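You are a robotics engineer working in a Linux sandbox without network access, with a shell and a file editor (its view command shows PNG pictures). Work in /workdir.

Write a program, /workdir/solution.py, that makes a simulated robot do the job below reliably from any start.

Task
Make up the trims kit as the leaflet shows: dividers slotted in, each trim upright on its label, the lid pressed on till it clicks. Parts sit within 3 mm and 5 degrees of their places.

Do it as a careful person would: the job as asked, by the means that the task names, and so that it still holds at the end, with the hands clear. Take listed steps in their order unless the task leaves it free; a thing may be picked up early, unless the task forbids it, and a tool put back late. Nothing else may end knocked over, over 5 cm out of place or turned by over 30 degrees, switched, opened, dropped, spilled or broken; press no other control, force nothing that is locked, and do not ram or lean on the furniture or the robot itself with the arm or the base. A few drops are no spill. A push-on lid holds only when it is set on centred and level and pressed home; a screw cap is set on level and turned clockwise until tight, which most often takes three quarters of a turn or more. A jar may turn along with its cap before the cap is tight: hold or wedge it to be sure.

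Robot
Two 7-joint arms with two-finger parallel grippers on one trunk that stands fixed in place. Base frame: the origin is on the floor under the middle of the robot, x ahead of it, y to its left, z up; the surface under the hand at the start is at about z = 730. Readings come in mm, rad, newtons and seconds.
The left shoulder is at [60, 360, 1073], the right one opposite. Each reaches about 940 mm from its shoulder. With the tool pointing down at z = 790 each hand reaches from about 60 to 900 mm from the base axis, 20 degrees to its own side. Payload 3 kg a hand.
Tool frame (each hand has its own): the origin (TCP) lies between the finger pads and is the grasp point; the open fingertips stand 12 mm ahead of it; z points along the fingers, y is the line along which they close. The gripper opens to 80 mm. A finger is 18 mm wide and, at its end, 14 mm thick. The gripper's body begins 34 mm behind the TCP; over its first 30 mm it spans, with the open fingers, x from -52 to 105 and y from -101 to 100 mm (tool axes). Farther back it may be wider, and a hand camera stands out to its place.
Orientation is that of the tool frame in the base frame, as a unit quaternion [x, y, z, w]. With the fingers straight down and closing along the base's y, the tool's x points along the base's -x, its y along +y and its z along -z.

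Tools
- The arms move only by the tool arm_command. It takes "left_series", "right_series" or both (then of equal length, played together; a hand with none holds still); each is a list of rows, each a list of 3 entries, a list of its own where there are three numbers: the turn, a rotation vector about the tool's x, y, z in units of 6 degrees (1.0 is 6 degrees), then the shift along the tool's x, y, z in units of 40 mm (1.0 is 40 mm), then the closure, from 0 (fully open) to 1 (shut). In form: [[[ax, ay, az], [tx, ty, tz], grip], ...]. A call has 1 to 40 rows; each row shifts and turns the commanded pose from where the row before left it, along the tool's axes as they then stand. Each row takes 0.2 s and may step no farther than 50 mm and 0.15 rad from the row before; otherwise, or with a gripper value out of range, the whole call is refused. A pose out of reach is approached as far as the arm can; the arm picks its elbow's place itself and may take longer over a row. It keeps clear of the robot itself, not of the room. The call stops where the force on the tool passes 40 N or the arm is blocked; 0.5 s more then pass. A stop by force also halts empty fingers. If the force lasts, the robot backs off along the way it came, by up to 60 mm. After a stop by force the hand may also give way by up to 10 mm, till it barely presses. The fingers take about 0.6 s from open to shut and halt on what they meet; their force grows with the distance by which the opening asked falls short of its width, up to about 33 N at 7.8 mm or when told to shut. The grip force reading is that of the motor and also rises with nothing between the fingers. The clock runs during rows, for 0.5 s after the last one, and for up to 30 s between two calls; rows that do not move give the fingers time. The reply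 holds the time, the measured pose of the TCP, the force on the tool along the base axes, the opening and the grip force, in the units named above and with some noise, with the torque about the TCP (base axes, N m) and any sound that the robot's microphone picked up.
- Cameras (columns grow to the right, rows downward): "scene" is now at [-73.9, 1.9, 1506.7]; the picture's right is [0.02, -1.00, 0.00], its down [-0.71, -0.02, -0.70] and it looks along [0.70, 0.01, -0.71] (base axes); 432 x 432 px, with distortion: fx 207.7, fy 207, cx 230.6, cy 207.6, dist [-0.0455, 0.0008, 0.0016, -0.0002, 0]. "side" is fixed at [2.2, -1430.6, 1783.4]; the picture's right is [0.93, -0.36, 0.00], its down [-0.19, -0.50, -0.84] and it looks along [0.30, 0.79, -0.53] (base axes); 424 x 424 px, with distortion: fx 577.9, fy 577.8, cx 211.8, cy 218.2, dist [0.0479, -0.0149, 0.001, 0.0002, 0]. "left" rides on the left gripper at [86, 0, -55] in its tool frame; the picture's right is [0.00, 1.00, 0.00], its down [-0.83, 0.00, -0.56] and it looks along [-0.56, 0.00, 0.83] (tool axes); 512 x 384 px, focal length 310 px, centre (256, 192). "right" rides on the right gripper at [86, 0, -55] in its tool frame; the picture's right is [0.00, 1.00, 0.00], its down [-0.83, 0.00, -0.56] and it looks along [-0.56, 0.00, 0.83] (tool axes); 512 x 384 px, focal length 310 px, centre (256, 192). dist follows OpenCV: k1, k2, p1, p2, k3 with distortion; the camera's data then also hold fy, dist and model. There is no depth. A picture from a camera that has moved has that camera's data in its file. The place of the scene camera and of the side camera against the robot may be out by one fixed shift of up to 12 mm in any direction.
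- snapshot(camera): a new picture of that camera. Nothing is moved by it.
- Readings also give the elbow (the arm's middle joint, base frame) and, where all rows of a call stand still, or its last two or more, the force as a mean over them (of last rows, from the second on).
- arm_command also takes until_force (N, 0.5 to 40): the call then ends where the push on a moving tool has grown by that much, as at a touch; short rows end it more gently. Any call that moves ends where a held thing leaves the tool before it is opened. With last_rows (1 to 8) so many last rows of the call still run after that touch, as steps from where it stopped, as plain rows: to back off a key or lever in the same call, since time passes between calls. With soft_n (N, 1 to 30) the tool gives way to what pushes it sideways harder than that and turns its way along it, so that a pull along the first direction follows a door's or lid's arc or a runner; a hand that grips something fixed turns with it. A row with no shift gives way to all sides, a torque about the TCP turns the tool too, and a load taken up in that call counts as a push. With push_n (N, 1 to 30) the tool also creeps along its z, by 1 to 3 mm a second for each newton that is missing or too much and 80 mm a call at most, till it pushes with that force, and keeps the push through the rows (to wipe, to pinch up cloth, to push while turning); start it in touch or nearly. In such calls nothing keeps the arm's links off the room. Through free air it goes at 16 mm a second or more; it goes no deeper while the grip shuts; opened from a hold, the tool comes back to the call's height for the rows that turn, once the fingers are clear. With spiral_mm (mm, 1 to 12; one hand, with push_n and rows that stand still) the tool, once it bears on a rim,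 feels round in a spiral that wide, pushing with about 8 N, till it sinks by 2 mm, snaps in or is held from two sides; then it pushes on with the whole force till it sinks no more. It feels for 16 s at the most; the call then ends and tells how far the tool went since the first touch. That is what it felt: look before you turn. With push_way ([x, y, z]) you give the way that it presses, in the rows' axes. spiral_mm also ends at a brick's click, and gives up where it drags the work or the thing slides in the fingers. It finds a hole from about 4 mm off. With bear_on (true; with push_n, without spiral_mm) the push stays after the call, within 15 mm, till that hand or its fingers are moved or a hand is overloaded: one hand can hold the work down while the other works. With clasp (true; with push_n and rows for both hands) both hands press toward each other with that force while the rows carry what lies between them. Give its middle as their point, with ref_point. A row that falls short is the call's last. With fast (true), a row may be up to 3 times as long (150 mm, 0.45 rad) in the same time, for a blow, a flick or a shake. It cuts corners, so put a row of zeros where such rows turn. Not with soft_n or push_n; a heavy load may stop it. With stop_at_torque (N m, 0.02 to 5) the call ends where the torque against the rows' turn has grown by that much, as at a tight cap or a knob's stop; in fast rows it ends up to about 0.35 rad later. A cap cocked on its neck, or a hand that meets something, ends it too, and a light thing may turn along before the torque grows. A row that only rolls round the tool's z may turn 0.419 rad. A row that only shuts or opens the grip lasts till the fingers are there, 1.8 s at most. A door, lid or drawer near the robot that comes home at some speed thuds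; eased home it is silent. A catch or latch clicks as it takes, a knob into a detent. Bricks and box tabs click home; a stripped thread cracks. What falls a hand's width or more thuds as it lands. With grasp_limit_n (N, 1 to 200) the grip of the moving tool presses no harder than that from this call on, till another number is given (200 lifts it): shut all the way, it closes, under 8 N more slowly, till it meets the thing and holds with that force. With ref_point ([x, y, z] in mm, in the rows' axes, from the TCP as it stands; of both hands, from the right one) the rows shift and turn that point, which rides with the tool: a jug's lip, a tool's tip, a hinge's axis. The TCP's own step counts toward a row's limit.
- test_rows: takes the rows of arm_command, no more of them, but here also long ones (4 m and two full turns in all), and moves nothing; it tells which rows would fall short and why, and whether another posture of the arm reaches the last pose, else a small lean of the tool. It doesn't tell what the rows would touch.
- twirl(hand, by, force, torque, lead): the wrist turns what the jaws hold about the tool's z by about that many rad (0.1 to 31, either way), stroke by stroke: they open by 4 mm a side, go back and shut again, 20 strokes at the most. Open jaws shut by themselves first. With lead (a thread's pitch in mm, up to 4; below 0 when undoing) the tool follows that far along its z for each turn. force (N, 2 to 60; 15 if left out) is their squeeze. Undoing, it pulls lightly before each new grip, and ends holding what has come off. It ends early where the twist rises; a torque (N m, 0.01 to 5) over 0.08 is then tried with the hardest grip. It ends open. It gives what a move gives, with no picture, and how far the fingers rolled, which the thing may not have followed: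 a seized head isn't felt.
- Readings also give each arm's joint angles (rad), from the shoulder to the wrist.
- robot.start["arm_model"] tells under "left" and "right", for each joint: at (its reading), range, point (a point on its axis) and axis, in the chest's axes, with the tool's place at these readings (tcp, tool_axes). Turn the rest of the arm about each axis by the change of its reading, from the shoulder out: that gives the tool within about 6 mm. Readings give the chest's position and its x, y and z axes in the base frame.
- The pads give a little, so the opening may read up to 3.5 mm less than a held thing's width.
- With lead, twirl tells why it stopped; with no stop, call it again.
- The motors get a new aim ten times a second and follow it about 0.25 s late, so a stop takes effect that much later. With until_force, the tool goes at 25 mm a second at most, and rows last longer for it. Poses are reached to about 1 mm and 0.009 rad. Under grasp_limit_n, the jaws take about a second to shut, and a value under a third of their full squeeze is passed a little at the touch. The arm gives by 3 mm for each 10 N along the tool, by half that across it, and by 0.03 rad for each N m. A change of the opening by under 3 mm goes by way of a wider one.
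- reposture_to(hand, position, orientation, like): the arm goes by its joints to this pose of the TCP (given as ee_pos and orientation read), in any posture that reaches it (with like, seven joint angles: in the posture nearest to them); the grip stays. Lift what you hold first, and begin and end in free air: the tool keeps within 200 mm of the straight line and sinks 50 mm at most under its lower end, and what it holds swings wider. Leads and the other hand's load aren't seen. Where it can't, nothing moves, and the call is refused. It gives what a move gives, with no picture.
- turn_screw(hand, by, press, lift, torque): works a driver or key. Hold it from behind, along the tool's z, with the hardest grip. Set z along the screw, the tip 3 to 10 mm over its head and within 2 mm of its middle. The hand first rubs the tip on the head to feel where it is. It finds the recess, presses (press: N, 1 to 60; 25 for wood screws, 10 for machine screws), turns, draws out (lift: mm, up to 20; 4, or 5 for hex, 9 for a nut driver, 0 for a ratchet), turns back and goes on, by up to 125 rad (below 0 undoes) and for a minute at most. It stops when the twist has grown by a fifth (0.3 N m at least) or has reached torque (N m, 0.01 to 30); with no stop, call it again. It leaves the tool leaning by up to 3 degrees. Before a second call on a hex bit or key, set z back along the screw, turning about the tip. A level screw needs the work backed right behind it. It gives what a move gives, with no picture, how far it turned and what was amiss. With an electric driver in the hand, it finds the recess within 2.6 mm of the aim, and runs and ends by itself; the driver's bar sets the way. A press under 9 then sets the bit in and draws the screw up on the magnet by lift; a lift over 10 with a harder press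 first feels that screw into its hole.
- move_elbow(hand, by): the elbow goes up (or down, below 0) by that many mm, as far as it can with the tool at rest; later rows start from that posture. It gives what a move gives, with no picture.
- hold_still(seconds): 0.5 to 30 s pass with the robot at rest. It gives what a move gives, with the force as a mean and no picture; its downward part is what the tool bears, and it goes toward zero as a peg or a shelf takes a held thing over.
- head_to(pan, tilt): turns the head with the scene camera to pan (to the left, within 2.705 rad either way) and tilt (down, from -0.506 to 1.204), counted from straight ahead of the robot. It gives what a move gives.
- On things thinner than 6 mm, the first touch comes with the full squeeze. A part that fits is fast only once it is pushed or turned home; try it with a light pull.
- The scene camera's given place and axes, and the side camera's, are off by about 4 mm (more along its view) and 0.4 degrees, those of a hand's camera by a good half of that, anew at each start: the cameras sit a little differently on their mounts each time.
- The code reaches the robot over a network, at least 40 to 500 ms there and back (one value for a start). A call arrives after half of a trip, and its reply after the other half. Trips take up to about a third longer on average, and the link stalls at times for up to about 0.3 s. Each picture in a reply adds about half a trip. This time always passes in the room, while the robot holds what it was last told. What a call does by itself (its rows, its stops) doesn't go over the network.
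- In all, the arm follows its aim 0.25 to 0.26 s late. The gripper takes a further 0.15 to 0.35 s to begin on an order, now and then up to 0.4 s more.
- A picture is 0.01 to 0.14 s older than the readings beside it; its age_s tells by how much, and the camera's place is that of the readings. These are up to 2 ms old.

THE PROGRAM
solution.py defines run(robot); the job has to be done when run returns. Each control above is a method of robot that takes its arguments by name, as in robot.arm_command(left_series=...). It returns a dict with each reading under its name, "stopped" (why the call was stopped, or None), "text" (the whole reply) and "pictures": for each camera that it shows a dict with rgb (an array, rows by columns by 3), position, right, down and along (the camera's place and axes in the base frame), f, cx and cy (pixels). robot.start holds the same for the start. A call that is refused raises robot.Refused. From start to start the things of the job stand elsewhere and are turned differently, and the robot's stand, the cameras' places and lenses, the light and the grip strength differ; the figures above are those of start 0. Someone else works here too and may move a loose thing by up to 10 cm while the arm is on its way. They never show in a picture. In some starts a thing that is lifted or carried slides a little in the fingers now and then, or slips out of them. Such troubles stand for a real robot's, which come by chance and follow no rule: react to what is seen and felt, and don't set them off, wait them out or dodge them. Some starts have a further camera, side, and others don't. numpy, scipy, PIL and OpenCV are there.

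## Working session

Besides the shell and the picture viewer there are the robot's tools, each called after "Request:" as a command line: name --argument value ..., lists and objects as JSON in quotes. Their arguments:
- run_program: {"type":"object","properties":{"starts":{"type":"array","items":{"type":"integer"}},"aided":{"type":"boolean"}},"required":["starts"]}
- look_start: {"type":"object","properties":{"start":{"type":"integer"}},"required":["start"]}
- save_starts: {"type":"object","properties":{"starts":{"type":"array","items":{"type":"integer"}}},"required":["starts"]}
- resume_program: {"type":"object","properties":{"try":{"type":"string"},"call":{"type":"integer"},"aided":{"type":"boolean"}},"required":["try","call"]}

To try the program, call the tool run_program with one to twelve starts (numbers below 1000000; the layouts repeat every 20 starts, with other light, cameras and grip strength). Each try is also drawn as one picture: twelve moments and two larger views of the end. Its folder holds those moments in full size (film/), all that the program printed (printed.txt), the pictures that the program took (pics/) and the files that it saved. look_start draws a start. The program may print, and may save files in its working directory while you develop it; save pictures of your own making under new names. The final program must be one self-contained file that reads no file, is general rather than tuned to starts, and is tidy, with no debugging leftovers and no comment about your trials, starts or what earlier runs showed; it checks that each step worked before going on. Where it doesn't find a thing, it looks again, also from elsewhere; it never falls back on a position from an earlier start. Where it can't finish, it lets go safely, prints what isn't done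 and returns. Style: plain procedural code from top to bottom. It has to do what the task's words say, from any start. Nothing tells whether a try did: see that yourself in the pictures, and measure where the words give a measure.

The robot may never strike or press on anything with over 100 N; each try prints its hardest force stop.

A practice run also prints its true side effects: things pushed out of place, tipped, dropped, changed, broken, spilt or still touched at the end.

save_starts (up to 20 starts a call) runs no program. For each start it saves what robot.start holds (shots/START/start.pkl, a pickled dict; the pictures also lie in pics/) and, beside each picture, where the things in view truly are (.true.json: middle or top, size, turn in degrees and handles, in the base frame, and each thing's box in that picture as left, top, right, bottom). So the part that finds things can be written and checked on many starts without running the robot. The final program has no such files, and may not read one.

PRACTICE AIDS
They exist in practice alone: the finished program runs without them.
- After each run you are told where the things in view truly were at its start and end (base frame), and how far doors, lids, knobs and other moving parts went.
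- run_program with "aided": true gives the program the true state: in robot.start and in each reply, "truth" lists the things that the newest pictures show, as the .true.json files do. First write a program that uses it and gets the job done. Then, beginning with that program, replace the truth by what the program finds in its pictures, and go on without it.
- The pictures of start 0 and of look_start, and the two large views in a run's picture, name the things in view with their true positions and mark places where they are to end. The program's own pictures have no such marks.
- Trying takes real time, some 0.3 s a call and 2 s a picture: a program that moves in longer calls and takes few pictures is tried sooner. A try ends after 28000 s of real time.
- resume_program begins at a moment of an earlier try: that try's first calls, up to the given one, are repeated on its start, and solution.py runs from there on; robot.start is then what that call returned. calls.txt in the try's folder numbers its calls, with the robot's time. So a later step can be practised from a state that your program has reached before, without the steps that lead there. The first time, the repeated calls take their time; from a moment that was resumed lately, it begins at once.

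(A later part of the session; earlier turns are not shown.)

```bash
cd /workdir && cat src/3_models.py
```

```text
# ---------------------------------------------------------------- the things of the job

BOARD = TABLE + 8
CASE_FLOOR, DIVIDER_TOP, RIM = TABLE + 6, TABLE + 46, TABLE + 52
CELL_X, CELL_Y = (-91.7, -30.5, 30.5, 91.7), 33.8
SLOTS = (-61.0, 0.0, 61.0)
# The places in the dividers' rack, from the middle of its board; the long one comes first.
RACK = ((-125, 0), (-92, 60), (-62, -60), (-32, 60))
# In the leaflet's order: the trim, its make, its colour, and the column and row of its label.
KIT = [("needle tube", "tube", "green", 3, 1), ("blue spool", "spool", "blue", 2, 1),
       ("red spool", "spool", "red", 1, 1), ("white spool", "spool", "white", 0, 1),
       ("press stud tin", "tin", "grey", 3, -1), ("orange button pot", "pot", "orange", 2, -1),
       ("size label roll", "roll", "yellow", 1, -1), ("elastic roll", "roll", "black", 0, -1)]
SPARES = [("pink spool", "spool", "pink"), ("purple button pot", "pot", "purple")]
# Radius, height, height of the cap, radii of the foot, the body and the top face, and circles drawn on that face.
MAKES = {"spool": (14, 38, 2.1, 14, 13.3, 14.1, (3.2,)), "tube": (12, 39, 9.4, 10.3, 11.2, 11.8, ()),
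         "pot": (17, 36, 6.2, 14.7, 16.2, 17, (11,)), "roll": (17, 30, 0, 17, 17, 17, (5.8, 8)),
         "tin": (17, 28, 8.9, 16.1, 16.7, 15.9, ())}


def new_thing(name, half, shape, rests, **more):
    """`rests` lists how it can lie: the tilt about its y axis in degrees and the height of its middle."""
    facts = dict(p=None, R=None, supports=(TABLE, BOARD), yaw_range=180.0, seeds=6000, two_ended=False,
                 lost=False, home=False, views=[])
    return SimpleNamespace(name=name, half=np.array(half, float), shape=shape, rests=rests, **{**facts, **more})


def trim_thing(name, make, colour, cell):
    radius, height, cap, foot, body, face, circles = MAKES[make]
    top = height / 2
    two_ended = make in ("spool", "roll")
    side_tone = {"tube": "white", "pot": "grey", "tin": None}.get(make, colour)
    edges, spots = [], []
    for d in spokes(2, -160, 160):
        edges += edge(body * d - (top - 2) * Z, body * d + (top - cap - 1) * Z, (X, X), 3)
    for end in (1, -1):
        full = end > 0 or two_ended
        edges += ring(face if full else foot, end * top, end * Z, 28)
        edges += [mark for circle in circles if full for mark in ring(circle, end * top, end * Z, 10, False)]
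        tone = "white" if make == "spool" else colour if full else "grey"
        spots += [((max(circles, default=0) + face) / 2 * d + end * top * Z, end * Z, tone)
                  for d in spokes(10 if full and make != "spool" else 2)]
        if make == "spool":
            marks = 4 if colour == "white" else 16
            edges += [(radius * d + end * (top - cap) * Z, np.cross(Z, d), end * Z, end * Z) for d in spokes(marks, -65, 65)]
            edges += [(12.8 * d + end * (top - cap) * Z, np.cross(Z, d), -end * Z, -end * Z) for d in spokes(marks, -60, 60)]
    if make == "tin":
        edges += ring(radius, top - 1, Z, 28)
    if make in ("tube", "pot"):
        edges += [(radius * d + (top - cap) * Z, np.cross(Z, d), d, d) for d in spokes(10, -80, 80)]
        spots += [(radius * d + (top - cap / 2) * Z, d, colour) for d in spokes(6, -60, 60)]
    if side_tone:
        spots += [(body * d + z * Z, d, side_tone) for d in spokes(3, -50, 50)
                  for z in np.linspace(7 - top, top - cap - 7, 4 if two_ended else 2)]
    rests = [(0, top), (90, radius)]
    in_cell = model([mark for mark in edges if mark[0][2] > top - 12], [spot for spot in spots if spot[0][2] > top - 12], True)
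    hull = np.concatenate([(radius + 2) * spokes(12) + end * (top + 2) * Z for end in (1, -1)])
    return new_thing(name, (radius, radius, top), model(edges, spots, True), rests, seeds=2500, two_ended=two_ended,
                     colour=colour, cell=cell, in_cell=in_cell, width=2 * radius, opaque=[hull])


def case_shape(slots):
    """The case as it looks with dividers in these slots."""
    edges = outline(-125, 125, -69, 69, 26) + outline(-122.1, 122.1, -66.1, 66.1, 26)
    edges += outline(-125, 125, -69, 69, -26, -Z, 12)
    spots = [(mark[0], Z, "case") for mark in outline(-123.5, 123.5, -67.5, 67.5, 26, pitch=25)]
    for _, _, colour, column, row in KIT:
        x, y = (column - 1.5) * 61.05, row * 33.85
        edges += outline(x - 24.9, x + 24.9, y - 25.65, y + 25.65, -19.6, pitch=16 if slots else 8)
        spots += [((x + a, y + b, -19.6), Z, colour) for a in (-15, 15) for b in (-17, 0)]
    for x, yaw in slots:
        along, across = (118 * X, Y) if yaw == 0 else (62 * Y, X)
        ends = [np.array([x, 0, 20]) + side * along for side in (1, -1)]
        edges += [mark for side in (1.6, -1.6) for mark in edge(ends[0] + side * across, ends[1] + side * across, pitch=9)]
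        spots += [(mark[0], Z, "cream") for mark in edge(*ends, pitch=20)]
    return model(edges, spots)


def divider_sides(half_length, notches, notched_edge):
    """A divider as it looks from any side, for when it has been dropped."""
    edges, spots = [], []
    for face in (Y, -Y):
        for side in (1, -1):
            corner = 1.5 * face + side * np.array([half_length, 0, 20])
            edges += edge(corner - side * 4 * X, corner - side * (2 * half_length - 4) * X, (face, side * Z), half_length / 9)
            edges += edge(corner - side * 4 * Z, corner - side * 36 * Z, (face, side * X), 3.5)
            edges += [mark for x in notches for mark in
                      edge(*(1.5 * face + (x + 1.8 * side, 0, z * notched_edge) for z in (2, 16)), (face, face), 3)]
        spots += [(1.5 * face + (x, 0, z), face, "cream") for x in np.linspace(6 - half_length, half_length - 6, 10) for z in (-14, 0, 14)]
    return model(edges, spots)


def divider_thing(name, half_length, notches, slot):
    """`notches` are those in its top edge; a divider with none has one from below."""
    sides = divider_sides(half_length, notches or (0,), 1 if notches else -1)
    edges = [mark for y in (1.45, -1.45) for mark in edge((4 - half_length, y, 20), (half_length - 4, y, 20))]
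    for side in (1, -1):
        edges += edge((4 - half_length, side * 1.5, -19.6), (half_length - 4, side * 1.5, -19.6), (side * Y, side * Y), 12)
        for x, z, face, pitch in ((half_length - 3.2, 20, Z, 0.3), (half_length, 17, side * X, 0.5), (half_length, -17, side * X, 0.5)):
            edges += edge((side * x, -1.1, z), (side * x, 1.1, z), (face, face), pitch)
        edges += [mark for y in (1, -1) for mark in
                  edge((side * half_length, y * 1.5, -14), (side * half_length, y * 1.5, 16), (y * Y, y * Y), 4)]
        edges += [mark for x in notches for mark in edge((x + side * 4.1, -1.1, 20), (x + side * 4.1, 1.1, 20), pitch=0.4)]
        # Marks set crosswise count against a fit whose top edges run on past its end.
        edges += [(np.array([side * (half_length + x), y, 20]), Y, Z, Z) for x in range(5, 35, 5) for y in (1.45, -1.45)]
    spots = [(mark[0], Z, "cream") for mark in edge((3 - half_length, 0, 20), (half_length - 3, 0, 20), pitch=8)]
    return new_thing(name, (half_length, 1.5, 20), model(edges, spots), [(0, 20)], supports=(BOARD,), seeds=12000,
                     slot=slot, sides=sides, width=3, opaque=[block(-half_length - 2, min(half_length, 60), -3, 3, -21, 21)])


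def lid_thing():
    edges = outline(-127.5, 127.5, -71.5, 71.5, -7.2, pitch=8) + outline(-127.5, 127.5, -71.5, 71.5, -14, -Z, 8)
    edges += [(p, way, -out, -out) for p, way, _, out in outline(-125.5, 125.5, -69.5, 69.5, -14, pitch=8)]
    edges += outline(-29.4, 29.4, -7.55, 7.55, 13, pitch=2.5) + outline(-30, 30, -8, 8, -1, -Z, 3)
    edges += [mark for x in (1, -1) for y in (1, -1) for mark in edge((x * 29.5, y * 7.6, 0), (x * 29.5, y * 7.6, 12), (x * X, y * Y), 4)]
    spots = [((x, y, 14), Z, "case") for x in np.linspace(-26, 26, 7) for y in (-4, 4)]
    return new_thing("lid", (127.5, 71.5, 14), model(edges, spots), [(0, 14)], supports=(TABLE, BOARD, RIM), width=16,
                     opaque=[block(-32, 32, -9, 9, -3, 15)])


def board_thing():
    spots = [((x, y, 4), Z, "board") for x in (-130, -45, 45, 130) for y in (-120, -40, 40, 120)]
    shape = model(outline(-145, 145, -135, 135, 4, pitch=8), spots)
    return new_thing("board", (145, 135, 4), shape, [(0, 4)], supports=(TABLE,), yaw_range=6.0, seeds=10000)


def leaflet_thing():
    corners = [(-40, -210, 150), (-40, -210, -150), (-40, 210, -150), (-40, 210, 150)]
    edges = [mark for a, b in zip(corners, corners[1:]) for mark in edge(a, b, (-X, -X), 8)]
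    spots = [((-40, y, z), -X, "white") for y in np.linspace(-200, 200, 12) for z in (-142, -120, -60, 0)]
    return new_thing("leaflet", (40, 210, 150), model(edges, spots), [(28, 114)], supports=(TABLE,), yaw_range=6.0)


def distance_to(thing, points):
    """How far the points lie outside the thing, in mm; below zero inside it."""
    local = np.abs((points - thing.p) @ thing.R)
    if thing.shape.turned:
        beyond = np.stack([np.hypot(local[..., 0], local[..., 1]), local[..., 2]], axis=-1) - thing.half[1:]
    else:
        beyond = local - thing.half
    return np.linalg.norm(beyond.clip(0), axis=-1) + beyond.max(axis=-1).clip(None, 0)


def hull_of(trim):
    return trim.p + trim.opaque[0] @ trim.R.T


def showing(views, thing, p):
    """The views whose frame the thing at p reaches into."""
    return [view for view in views if (np.abs(pixels(view, p) - view.centre)
            < view.centre + view.focal * thing.half.max() / np.linalg.norm(p - view.eye)).all()]


def tilt_of(R):
    return np.degrees(np.arccos(np.clip(R[2, 2], -1, 1)))


def nearest_eye(views, p):
    return min((view.eye for view in views), key=lambda eye: np.linalg.norm(p - eye))


def rest_on(views, thing, fit, tilt, height):
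    """The fit again, with the thing held to that tilt and its middle to that height."""
    heading = fit.R[:, 2] if tilt else fit.R[:, 0]
    R = rotation(Z * np.arctan2(heading[1], heading[0])) @ rotation(Y * np.radians(tilt))
    ray = fit.p - nearest_eye(views, fit.p)
    turn = 0 if thing.shape.turned and tilt != 90 else 40 / thing.half.max()
    return polish(views, thing.shape, (fit.p + ray * (height - fit.p[2]) / ray[2], R), (1, 1, 0, 0, 0, turn),
                  blurs=(1, 1, 1, 0, 0, 0, 0, 0), crowd=80)


def propped(views, lid, fit, count=4000):
    """For each of some heights, the likeliest pose of the lid with its handle on the same sight line and a side or end propped up."""
    supports = CHANCE.choice(lid.supports, count)
    slopes = CHANCE.choice([(34, 0), (0, 22), (4, 0)], count) * CHANCE.uniform(-1, 1, (count, 1)) * (supports < RIM)[:, None]
    angles = np.c_[slopes, np.full(count, np.degrees(np.arctan2(fit.R[1, 0], fit.R[0, 0])))]
    turns = Rotation.from_euler("xyz", CHANCE.normal(angles, (1, 1, 2)), degrees=True).as_matrix()
    eye = nearest_eye(views, fit.p)
    ray = fit.p + 10 * fit.R[:, 2] - eye
    heights = supports + np.abs(turns[:, 2]) @ lid.half + 10 * turns[:, 2, 2]
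    places = eye + np.outer((heights - eye[2]) / ray[2], ray) - 10 * turns[..., 2] + CHANCE.normal(0, 2.5, (count, 3))
    worth = merit(*match(views, lid.shape.sketch, places, turns, 3)[:2])
    bands = np.digitize(places[:, 2], TABLE + np.array([28, 40, 58]))
    return [(places[i], turns[i]) for i in (np.argmax(worth + 9 * (bands == band)) for band in range(4))]


def slide_about(views, thing, pose, spread):
    """A fit on the level, and a second one if the thing looks likelier farther along its length, where its edges repeat."""
    fit = polish(views, thing.shape, pose, spread, crowd=120)
    places = fit.p + np.outer(np.arange(-25, 26), fit.R[:, 0])
    best = places[merit(*match(views, thing.shape, places, np.tile(fit.R, (len(places), 1, 1)), 1)[:2]).argmax()]
    if np.linalg.norm(best - fit.p) < 3:
        return [fit]
    return [fit, polish(views, thing.shape, (best, fit.R), np.array(spread) / 3, blurs=(1, 1, 1, 0, 0, 0, 0, 0), crowd=80)]


def refit(views, thing, pose, loose=3.0):
    """Fits of the thing near the given pose; those in which it has only slid, or rests flat, count for more."""
    turn = min(8.0, 35 * loose / thing.half.max())
    slid = [] if thing.shape.turned else slide_about(views, thing, pose, (loose, loose, 0, 0, 0, turn))
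    if len(thing.supports) == 1:
        return slid
    tip = turn if thing.shape.turned else 1.5
    spread, blurs = (loose, loose, loose, tip, tip, 0 if thing.shape.turned else turn), (2,) * 4 + (1,) * 5 + (0,) * 9
    fits = [polish(views, thing.shape, pose, spread, pose[1], blurs)]
    if not thing.shape.turned:
        fits += [polish(views, thing.shape, seed, spread, seed[1], blurs) for seed in propped(views, thing, fits[0])]
    for fit in fits:
        if fit.R[2, 2] < (0 if thing.two_ended else -0.7):
            fit.R = fit.R @ rotation(np.pi * X)
        askew = min(abs(tilt_of(fit.R) - tilt) for tilt, _ in thing.rests)
        fit.quality *= 0.75 if thing.shape.turned and askew < 11 else 0.88
    best = max(fits, key=lambda fit: fit.merit)
    return slid + fits + [rest_on(views, thing, best, tilt, support + height) for tilt, height in thing.rests for support in thing.supports
                          if abs(tilt_of(best.R) - tilt) < 35 and abs(support + height - best.p[2]) < 14]


def in_work_area(p):
    return (np.abs(p[..., :2] - (660, 0)) < (380, 720)).all(axis=-1)


def sighted(view, columns, rows):
    """Where the sight lines through these pixels come down among the things on the table."""
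    rays = np.c_[(np.c_[columns, rows] - view.centre) / view.focal, np.ones(len(rows))] @ view.axes
    return view.eye + rays * (TABLE + 22 - view.eye[2]) / np.minimum(rays[:, 2:], -1e-3)


def guesses(view, thing, others):
    """Poses that put some spot of the thing onto a pixel of its tone."""
    shape, tones = thing.shape, view.tones[1::2, 1::2].reshape(-1, 4)
    rows, columns = np.mgrid[1:view.tones.shape[0]:2, 1:view.tones.shape[1]:2].reshape(2, -1)
    spots = CHANCE.integers(len(shape.tones), size=len(tones))
    lit = tones[:, :3] - shape.turned * CHANCE.random((len(tones), 1), np.float32) * SIDE_SHADE
    fitting = likeness(lit, shape.tones[spots]) * tones[:, 3] > np.maximum(0.35, likeness(tones, TONES["wood"]))
    ground = sighted(view, columns[fitting], rows[fitting])
    rays, wanted = ground - view.eye, in_work_area(ground)
    for other in others:
        wanted[wanted] = distance_to(other, ground[wanted]) > (14 if other.half[2] > 22 else 2)
    if wanted.sum() < 4:
        return np.zeros((0, 3)), np.zeros((0, 3, 3))
    pick = CHANCE.choice(np.flatnonzero(wanted), min(thing.seeds, thing.seeds * wanted.sum() // 150))
    rests = thing.rests + ([thing.rests[0], (22, thing.rests[0][1])] if shape.turned else [])
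    tilts, heights = np.array(rests, float)[CHANCE.integers(len(rests), size=len(pick))].T
    yaws = CHANCE.uniform(-thing.yaw_range, thing.yaw_range, len(pick))
    turns = Rotation.from_euler("yz", np.c_[tilts, yaws], degrees=True).as_matrix()
    arms = turns @ shape.points[shape.count + spots[fitting][pick], :, None]
    levels = CHANCE.choice(thing.supports, len(pick)) + heights + arms[:, 2, 0]
    return view.eye + rays[pick] * ((levels - view.eye[2]) / rays[pick, 2])[:, None] - arms[..., 0], turns


def apart(thing, pose, other_pose):
    """Whether two poses of a thing are too far from each other to be the same find."""
    return (np.abs((other_pose[0] - pose[0]) @ pose[1]) > 0.7 * thing.half + 6).any()


def wood_share(views, p, radius):
    """How much of a circle round p looks like bare wood, in the view that shows most of it so."""
    circle = np.r_[p[:2], TABLE + 4] + radius * spokes(24)
    shares = [0.0]
    for view in views:
        u, v = pixels(view, circle).astype(np.float32).T[:, None]
        seen = cv2.remap(view.tones, u.copy(), v.copy(), cv2.INTER_LINEAR)[0]
        shares.append(((likeness(seen, TONES["wood"]) > 0.3) * seen[:, 3]).sum() / max(seen[:, 3].sum(), 12))
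    return max(shares)


def plausible(views, thing, p, others):
    """Whether the thing can be at p: at a height where it may rest, and not within another thing."""
    heights = [height for _, height in thing.rests]
    return (in_work_area(p) and TABLE + min(heights) - 5 < p[2] < max(thing.supports) + max(heights) + 14
            and all(distance_to(other, p) > 6 for other in others)
            and (not thing.shape.turned or wood_share(views, p, 45) > 0.25))


def search(views, thing, others, leads=10):
    """Where the thing may be in these views, away from the other things."""
    if thing.shape.turned:
        views = [hide(view, [hull_of(other) for other in others if other.shape.turned and (other.p - view.eye) @ view.axes[2] > 30])
                 for view in views]
    found = []
    for view in views:
        places, turns = guesses(view, thing, others)
        for shape, keep in ((thing.shape.sketch.sketch, 300), (thing.shape, 100)) if len(places) else ():
            edges, tones, share = match([view], shape, places, turns, 2 + (thing.half[1] > 60))
            worth = (edges + 0.1) * tones * np.minimum(1, share / 0.25)
            best = np.argsort(-worth)[:keep]
            worth, places, turns = worth[best], places[best], turns[best]
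        found += zip(worth, places, turns) if len(places) else []
    starts = []
    for _, p, R in sorted(found, key=lambda lead: -lead[0]):
        if (len(starts) < leads and sum(not apart(thing, start, (p, R)) for start in starts) < 4
                and plausible(views, thing, p, others)):
            starts.append((p, R))
    turn = min(15.0, 200 / thing.half.max())
    spread = (4, 4, 3, turn, turn, 0) if thing.shape.turned else (6, 6, 0, 0, 0, turn)
    rough = [polish(showing(views, thing, p), thing.shape, (p, R), spread, R if thing.shape.turned else np.eye(3),
                    blurs=(3, 3, 2, 2, 2, 1, 1, 1), crowd=64) for p, R in starts]
    chosen = []
    for lead in sorted(rough, key=lambda one: -one.quality):
        if len(chosen) < max(2, leads // 5) and all(apart(thing, pose, (lead.p, lead.R)) for pose in chosen):
            chosen.append((lead.p, lead.R))
    fits = [fit for pose in chosen for fit in refit(showing(views, thing, pose[0]) or views, thing, pose, 2.0)]
    return [fit for fit in fits if plausible(views, thing, fit.p, others)]


def tumbles(view, divider, reach, count=30000):
    """Poses of a dropped divider, within reach of its last place, that lay a long side along some edge in the view."""
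    field = view.edges[2] / 4096
    creamy = cv2.dilate(likeness(view.tones[..., :3] - 0.3 * SIDE_SHADE, TONES["cream"]), np.ones((5, 5))) > 0.2
    rows, columns = np.nonzero(creamy & (np.hypot(field[..., 0], field[..., 1]) > 0.4))
    normal = np.arctan2(field[rows, columns, 1], field[rows, columns, 0]) / 2
    here, onward = (sighted(view, columns - step * np.sin(normal), rows + step * np.cos(normal)) for step in (0, 3))
    wanted = np.flatnonzero(in_work_area(here) & (np.linalg.norm(here - divider.p, axis=1) < reach + divider.half[0]))
    pick = CHANCE.choice(wanted, count if len(wanted) else 0)

    def any_of(*spans):
        return CHANCE.choice(spans, (len(pick), 1)) * CHANCE.uniform(-1, 1, (len(pick), 1))

    rays, ways = here[pick] - view.eye, onward[pick] - here[pick]
    ways = ways / np.linalg.norm(ways, axis=1)[:, None] + any_of(0.05, 0.6, 0.6) * rays / rays[:, 2:]
    slopes, yaws = np.arctan2(ways[:, 2], np.hypot(ways[:, 0], ways[:, 1])), np.arctan2(ways[:, 1], ways[:, 0])
    turns = Rotation.from_euler("xyz", np.c_[any_of(0.3, 2.2, 2.2, 2.2), -slopes, yaws]).as_matrix()
    arms = any_of(divider.half[0]) * turns[..., 0] + 20 * turns[..., 2]
    levels = CHANCE.choice([TABLE, BOARD, BOARD, DIVIDER_TOP - 4], len(pick)) + np.abs(turns[:, 2]) @ divider.half + arms[:, 2]
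    places = view.eye + rays * ((levels - view.eye[2]) / rays[:, 2])[:, None] - arms
    near = np.linalg.norm(places - divider.p, axis=1) < reach
    return places[near], turns[near]


def search_dropped(views, divider, others, reach, brood=8):
    """The best fit of a divider that may lie anyhow: many guesses improve side by side, and the worse ones fall away."""
    bare = [hide(view, [one.p + block(*np.outer(one.half + 3, (-1, 1)).ravel()) @ one.R.T for one in others]) for view in views]

    def worth(shape, places, turns):
        edges, tones, share = match(bare, shape, places, turns, 2)
        return edges * np.sqrt(tones) * np.minimum(1, share / 0.9)

    crowd = [guess for guess in (tumbles(view, divider, reach) for view in bare) if len(guess[0])]
    if not crowd:
        return None
    best = np.argsort(-np.concatenate([worth(divider.sides.sketch.sketch, *guess) for guess in crowd]))[:2000]
    places, turns = (np.concatenate(column)[best] for column in zip(*crowd))
    for stage in range(16):
        spread = np.r_[12, 5, 5, 0.25, 6 / divider.half[0], 6 / divider.half[0]] * 0.93 ** stage
        steps = CHANCE.normal(0, spread, (len(places), brood, 6)) * CHANCE.integers(2, size=(len(places), brood, 6))
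        steps[:, 0] = 0
        places = (places[:, None] + steps[..., :3] @ turns.transpose(0, 2, 1)).reshape(-1, 3)
        turns = turns.repeat(brood, axis=0) @ rotation(steps[..., 3:].reshape(-1, 3))
        worths = worth(divider.sides if stage > 7 else divider.sides.sketch.sketch, places, turns).reshape(-1, brood)
        best = (brood * np.arange(len(worths)) + worths.argmax(axis=1))[np.argsort(-worths.max(axis=1))[:int(0.82 * len(worths)) + 1]]
        places, turns = places[best], turns[best]
    leads = [i for i in range(len(places)) if (np.linalg.norm(places[:i] - places[i], axis=1) > 12).all()][:4]
    return max((polish(views, divider.sides, (places[i], turns[i] @ turned(X, flip)), (3, 2, 2, 6, 2, 2), turns[i])
                for i in leads for flip in (0, 180)), key=lambda fit: fit.edges * np.sqrt(fit.tones))
```

```bash
cd /workdir && cat src/4_room.py
```

```text
# ---------------------------------------------------------------- keeping clear of things

def block(x0, x1, y0, y1, z0, z1, pitch=1000.0):
    """Points on the surface of a box; just its corners unless a pitch is given."""
    spans = ((x0, x1), (y0, y1), (z0, z1))
    grid = np.stack(np.meshgrid(*(np.linspace(a, b, 2 + int(abs(b - a) / pitch)) for a, b in spans)), axis=-1).reshape(-1, 3)
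    return grid[(grid[:, :, None] == np.array(spans)).any(axis=(1, 2))]


def finger_blocks(gap, margin=0.0, pitch=1000.0):
    parts = ((9, 14.3, -5, TIP), (10, 21, -16, -5), (12, 26, -34, -16))
    return [block(-half - margin, half + margin, side * (gap / 2 - margin / 2), side * (gap / 2 + thick + margin),
                  back, front + margin, pitch) for half, thick, back, front in parts for side in (1, -1)]


BODY = np.concatenate([block(-22, 22, -101, 101, -50, -34, 14), block(-32, 32, -103, 103, -100, -50, 22),
                       block(-52, -28, -17, 17, -80, -44, 13), block(70, 107, -22, 22, -85, -46, 13),
                       block(30, 70, -20, 20, -85, -56, 20), block(-48, 48, -48, 48, -250, -100, 45)])


def hand_points(gap, load=None):
    """Points on the hand and on what it holds, in the tool frame."""
    parts = [BODY, *finger_blocks(gap, pitch=8.0)]
    if load:
        (a, b, c) = load.thing.half
        parts.append(load.p + block(-a, a, -b, b, -c, c, max(a, b) / 5 + 6) @ load.R.T)
    return np.concatenate(parts)


def standing_about(job, *but):
    """The things outside the case whose place is known, other than these and the one in the hand."""
    left_out = (*but, job.load and job.load.thing)
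    return [thing for thing in job.things
            if thing.p is not None and not thing.lost and not thing.home and all(thing is not one for one in left_out)]


def in_parts(job):
    """The things about, with the hollow case, the lid and the racks' posts as their parts."""
    boxes = [(job.case, (0, 0, -23), (125, 69, 3)), (job.lid, (0, 0, -8), (127.5, 71.5, 6)), (job.lid, (0, 0, 0), (30, 8, 14))]
    boxes += [(job.case, *wall) for side in (1, -1) for wall in (((0, 67 * side, 0), (125, 2.5, 26)), ((123 * side, 0, 0), (2.5, 69, 26)))]
    boxes += [(job.case, (one.slot[0], 0, 0), (2.5, 65, 20) if one.slot[1] else (121, 2.5, 20)) for one in job.dividers if one.home]
    boxes += [(board, (x, y + side * span, 10), (8.5, 6, 6))
              for board in job.boards for (x, y), span in zip(RACK, (90, 40, 40, 40)) for side in (1, -1)]
    return standing_about(job, job.case, job.lid) + [
        SimpleNamespace(p=thing.p + thing.R @ middle, R=thing.R, half=np.array(half), shape=thing.shape)
        for thing, middle, half in boxes if thing.p is not None]


def clearance(things, points, places, turns):
    """For each tool pose, how far the points stay from the table and the things."""
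    world = (places[:, None] + points @ turns.transpose(0, 2, 1)).astype(np.float32)
    room = world[..., 2].min(axis=1) - TABLE
    for thing in things:
        near = np.flatnonzero(distance_to(thing, places) < 260)
        low = world[near, :, 2].min(axis=0, initial=np.inf) < thing.p[2] + np.abs(thing.R[2]) @ thing.half + 45
        if low.any():
            room[near] = np.minimum(room[near], distance_to(thing, world[near][:, low]).min(axis=1))
    return room


def take_turn(job, hand):
    """One hand works at a time; the other one gets out of its way."""
    if job.busy not in (None, hand):
        park(job, job.busy)
    job.busy = hand


def travel(job, hand, p, R):
    """Go up, across above everything and down to the pose."""
    take_turn(job, hand)
    start = tool(job, hand)
    load = job.load if job.load and job.load.hand == hand else None
    points = hand_points(gap_of(job, hand), load)
    for height in range(835, 1000, 25):
        over_start, over_goal = (np.r_[place[:2], max(height, place[2])] for place in (start[0], p))
        across = line(hand, (over_start, start[1]), (over_goal, R), 32.0 if load else 44.0)
        places, turns = (np.array(column) for column in zip(*across))
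        lowest = (places[:, 2:] + turns[:, 2] @ points.T).min()
        if lowest > RIM + 12 and clearance(standing_about(job), points, places, turns).min() > 12:
            break
    up = line(hand, start, (over_start, start[1]), 25.0) if over_start[2] > start[0][2] else []
    down = line(hand, (over_goal, R), (p, R), 25.0) if over_goal[2] > p[2] else []
    play(job, {hand: up + across + down})


def elbow_swing(job, hand):
    return abs(job.reply[hand + "_joint angles"][2])


def park(job, hand):
    """Take the hand aside and, if its elbow has wandered round, give the arm its easy posture again."""
    travel(job, hand, PARKED[hand], DOWN)
    if elbow_swing(job, hand) > 0.7 and np.linalg.norm(tool(job, hand)[0] - PARKED[hand]) < 50:
        with suppress(job.robot.Refused):
            job.reply = job.robot.reposture_to(hand=hand, position=PARKED[hand].tolist(), orientation=[0, 1, 0, 0], like=PARKED_JOINTS)
    job.busy = None


# ---------------------------------------------------------------- looking

def aim_view(job, view):
    """Give the view its camera's place, from the tool's pose and the camera's mount as far as it is known."""
    (p, R), mount = view.tool, job.mount[view.hand]
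    view.eye = p + R @ (CAMERA_PLACE + mount[:3])
    view.axes = CAMERA_AXES @ (R @ rotation(np.radians(mount[3:]))).T
    return view


def photograph(job, hand):
    picture = job.robot.snapshot(camera=hand)["pictures"][hand]
    rgb = np.asarray(picture["rgb"])
    return aim_view(job, SimpleNamespace(hand=hand, rgb=rgb, focal=picture["f"], centre=(np.array(rgb.shape[1::-1]) - 1) / 2,
                                         tool=tool(job, hand), gap=gap_of(job, hand)))


def prepare(job, view, target=None):
    """Make the picture ready for matching, without the fingers, their load and trims that may hide the target."""
    blockers = finger_blocks(view.gap, 2.5)
    if job.load and job.load.hand == view.hand and target is not job.load.thing:
        blockers += [job.load.p + corners @ job.load.R.T for corners in job.load.thing.opaque]
    blockers = [view.tool[0] + corners @ view.tool[1].T for corners in blockers]
    if target and not (job.load and target is job.load.thing):
        blockers += [hull_of(other) for other in standing_about(job, target) if other.shape.turned
                     and 30 < (other.p - view.eye) @ view.axes[2] < (target.p - view.eye) @ view.axes[2]]
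    return hide(develop(view, job.wood[view.hand]), blockers)


def look(job, hand, target=None):
    return prepare(job, photograph(job, hand), target)


def survey(job):
    """Pictures of the whole table from both hands."""
    if job.busy:
        park(job, job.busy)
    views = []
    for x, pitch, right_y, left_y in ((420, 15, -480, 160), (420, 15, -160, 480), (560, 10, 0, 570),
                                      (560, 10, -320, 280), (710, 0, -480, 160), (710, 0, -160, 480)):
        goals = {hand: (np.array([x, y, 985.0]), turned(Y, pitch) @ DOWN) for hand, y in zip(HANDS, (left_y, right_y))}
        play(job, {hand: line(hand, tool(job, hand), goal, 44.0) for hand, goal in goals.items()})
        views += [photograph(job, hand) for hand in HANDS]
    play(job, {hand: line(hand, tool(job, hand), (PARKED[hand], DOWN), 44.0) for hand in HANDS})
    for hand in HANDS:
        middles = [tones_of(view.rgb)[60:260, 60:450, 1:].reshape(-1, 2) for view in views if view.hand == hand]
        job.wood.setdefault(hand, np.median(np.concatenate(middles), axis=0))
    job.survey = [prepare(job, view) for view in views]
    return job.survey


def look_at(job, hand, target, distance, wrist=0.0, slant=15.0):
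    """A picture of the target from about that far, with the wrist turned and the sight line slanted by about so many degrees."""
    leans = np.radians([(a, b) for a in range(-36, 37, 9) for b in range(-36, 37, 9) if np.hypot(a, b) < 42])
    options = [(attitude(easy_yaw(hand, target) + np.radians(wrist * share), lean), distance + more,
                (1 - share) * 90 + np.degrees(np.linalg.norm(lean)) * 0.6 + more / 4)
               for lean in leans for share in (1, 0.6, 0) for more in (0, 50, 110)]
    turns, distances, cost = (np.array(column) for column in zip(*options))
    sight = turns @ CAMERA_AXES[2]
    places = target - sight * distances[:, None] - turns @ CAMERA_PLACE
    cost += np.abs(np.degrees(np.arccos(-sight[:, 2])) - slant)
    usable = np.flatnonzero(within_reach(hand, places, turns, 10) & (places[:, 2] > RIM + 55) & (places[:, 2] < 1030))
    points = hand_points(gap_of(job, hand), job.load if job.load and job.load.hand == hand else None)
    for i in usable[np.argsort(cost[usable])][:40]:
        if clearance(standing_about(job), points, places[i:i + 1], turns[i:i + 1])[0] > 30 and arm_can(job, hand, [(places[i], turns[i])]):
            travel(job, hand, places[i], turns[i])
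            return [look(job, hand)]
    return []


def convincing(job, views, thing, fit, doubt=0.0):
    """Whether the fit is good, and no trim of the same make has tones that suit it better by more than `doubt`."""
    rivals = [match(views, other.shape, fit.p[None], fit.R[None], 0)[1][0] - doubt for other in job.things
              if other is not thing and other.shape.turned and np.array_equal(other.half, thing.half)]
    return fit.edges > 0.36 and fit.tones > max([0.22] + rivals) and fit.share > 0.12


def borne_out(job, thing, fit):
    """False if the fit has the lid cut into the case, or a trim tilted or at the wrong height where it has only one level to rest on."""
    if thing is job.lid:
        return distance_to(job.case, fit.p + block(-125, 125, -69, 69, -3, -3, 20) @ fit.R.T).min() > -4
    if not thing.shape.turned or any(board.p is None for board in job.boards):
        return True
    beyond = min((np.abs((fit.p - board.p) @ board.R) - board.half)[:2].max() for board in job.boards)
    level = BOARD if beyond < 0 else TABLE
    return abs(beyond) < 25 or any(abs(tilt_of(fit.R) - tilt) < 4 and abs(fit.p[2] - level - height) < 2 for tilt, height in thing.rests)


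def recognise(job, thing, views):
    """Bring the thing's pose up to date from these views, wherever it is in them; False if it isn't there."""
    def best():
        return max(fits, key=lambda fit: fit.quality * (1 if borne_out(job, thing, fit) else 0.7))

    near = showing(views, thing, thing.p) if thing.p is not None and not thing.lost else []
    fits = [fit for fit in refit(near, thing, (thing.p, thing.R)) if convincing(job, near, thing, fit, 0.1)] if near else []
    if not fits or np.linalg.norm(best().p - thing.p) > (6 if thing.shape.turned else 2.5):
        may_lie_on = job.case if thing is job.lid and thing.lost else None
        others = [other for other in standing_about(job, thing, may_lie_on) if (other.name == "board") == (thing.name == "board")]
        fits += [fit for fit in search(views, thing, others) if convincing(job, showing(views, thing, fit.p), thing, fit)]
    if not fits:
        return False
    # One view leaves the lid's height and tilt unsure, so earlier ones count too while it has not moved.
    if thing is job.lid and near and np.linalg.norm(best().p - thing.p) < 6 and abs(best().R[:, 0] @ thing.R[:, 1]) < 0.035:
        views = showing(thing.views + views, thing, thing.p)
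        fits = refit(views, thing, (thing.p, thing.R))
    thing.p, thing.R, thing.lost, thing.views = best().p, best().R, False, views
    return True


def find_again(job, hand, thing):
    """Look for a thing that isn't where it was: from above its last place, then all over the table."""
    thing.lost = True
    for wrist in (0, 100, -100) if thing.p is not None else ():
        if recognise(job, thing, look_at(job, hand, thing.p, 310, wrist, 33)):
            return
    if not recognise(job, thing, survey(job)):
        raise Mishap(f"the {thing.name} is nowhere to be seen")


def find_dropped(job, divider):
    """Find a dropped divider in views from three sides: round its last place, then round the likeliest find on the whole table."""
    others = [one for one in job.dividers if one.p is not None and not one.lost]
    for far_and_wide in (False, True):
        if far_and_wide or divider.p is None:
            divider.p = job.case.p
            divider.p = getattr(search_dropped(survey(job), divider, others, 900), "p", divider.p)
        views = [view for wrist in (0, 100, -100) for view in look_at(job, nearest_hand(divider), divider.p, 300, wrist, 30)]
        for reach in (120, 200):
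            fit = search_dropped(views, divider, others, reach)
            if fit and fit.edges > 0.5 and fit.tones > 0.3 and fit.share > 0.7:
                divider.p, divider.R = fit.p, fit.R
                recognise(job, job.case, views)
                return
    raise Mishap(f"the {divider.name} is nowhere to be seen")


def calibrate(job):
    """Work out how each camera sits on its hand, from how the case appears from several sides."""
    case, views = job.case, list(job.survey)
    for _ in range(3):
        for hand in HANDS:
            for wrist in (100, 0, -100):
                views += look_at(job, hand, case.p - 20 * Z, 220, wrist * SIDE[hand])
        sights = []
        for view in showing(views, case, case.p):
            fit = polish([view], case.shape, (case.p, case.R), (3.5, 3.5, 3, 0.4, 0.4, 0.8), blurs=(3, 3) + (2,) * 4 + (1,) * 4 + (0,) * 12)
            if fit.share > 0.5 and fit.edges > 0.55:
                sights.append((view, view.axes @ (fit.p - view.eye), view.axes @ fit.R, fit.share * 220 / np.linalg.norm(fit.p - view.eye)))

        def misfit(unknowns):
            job.mount = dict(zip(HANDS, unknowns[:12].reshape(2, 6)))
            p, R = case.p + np.r_[unknowns[12:14], 0], turned(Z, unknowns[14]) @ case.R
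            errors = [0.2 * unknowns[:12] / np.tile(np.repeat([2.5, 0.25], 3), 2)]
            for view, seen_p, seen_R, weight in sights:
                aim_view(job, view)
                errors += [weight * (view.eye + seen_p @ view.axes - p), weight * np.degrees(rotvec(view.axes.T @ seen_R @ R.T)) * (1, 1, 2)]
            return np.concatenate(errors)

        solved = least_squares(misfit, np.zeros(15)).x
        errors = misfit(solved)
        counts = [sum(view.hand == hand and not any(view is old for old in job.survey) for view, *_ in sights) for hand in HANDS]
        if np.abs(errors).max() < 1.0 and min(counts) >= 1 and sum(counts) >= 4:
            case.p, case.R = case.p + np.r_[solved[12:14], 0], turned(Z, solved[14]) @ case.R
            for view in job.survey:
                aim_view(job, view)
            return
        job.mount = {hand: np.zeros(6) for hand in HANDS}
        find_again(job, job.busy, case)
        views = []
    raise Mishap("the cameras could not be checked against the case")


def find_in_rack(job, divider, place):
    """Whether the survey shows the divider at that place of a rack on one of the boards."""
    for board in job.boards:
        if board.p is not None:
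            p, R = board.p + board.R @ (*place, 24), board.R @ turned(Z, 90)
            if match(showing(job.survey, divider, p), divider.shape, p[None], R[None], 1)[0][0] > 0.22:
                divider.p, divider.R = p, R
                return True
    return False


def take_stock(job):
    """Find the case, check the cameras on it, and then find everything else, the plainest things first."""
    survey(job)
    if not recognise(job, job.case, job.survey):
        find_again(job, "right", job.case)
    recognise(job, job.leaflet, job.survey)
    calibrate(job)
    for thing in (job.leaflet, job.lid, *job.boards):
        recognise(job, thing, job.survey)
    for divider, place in zip(job.dividers, RACK):
        if not find_in_rack(job, divider, place):
            recognise(job, divider, job.survey)
    for thing in job.things:
        if thing.shape.turned:
            recognise(job, thing, job.survey)
```

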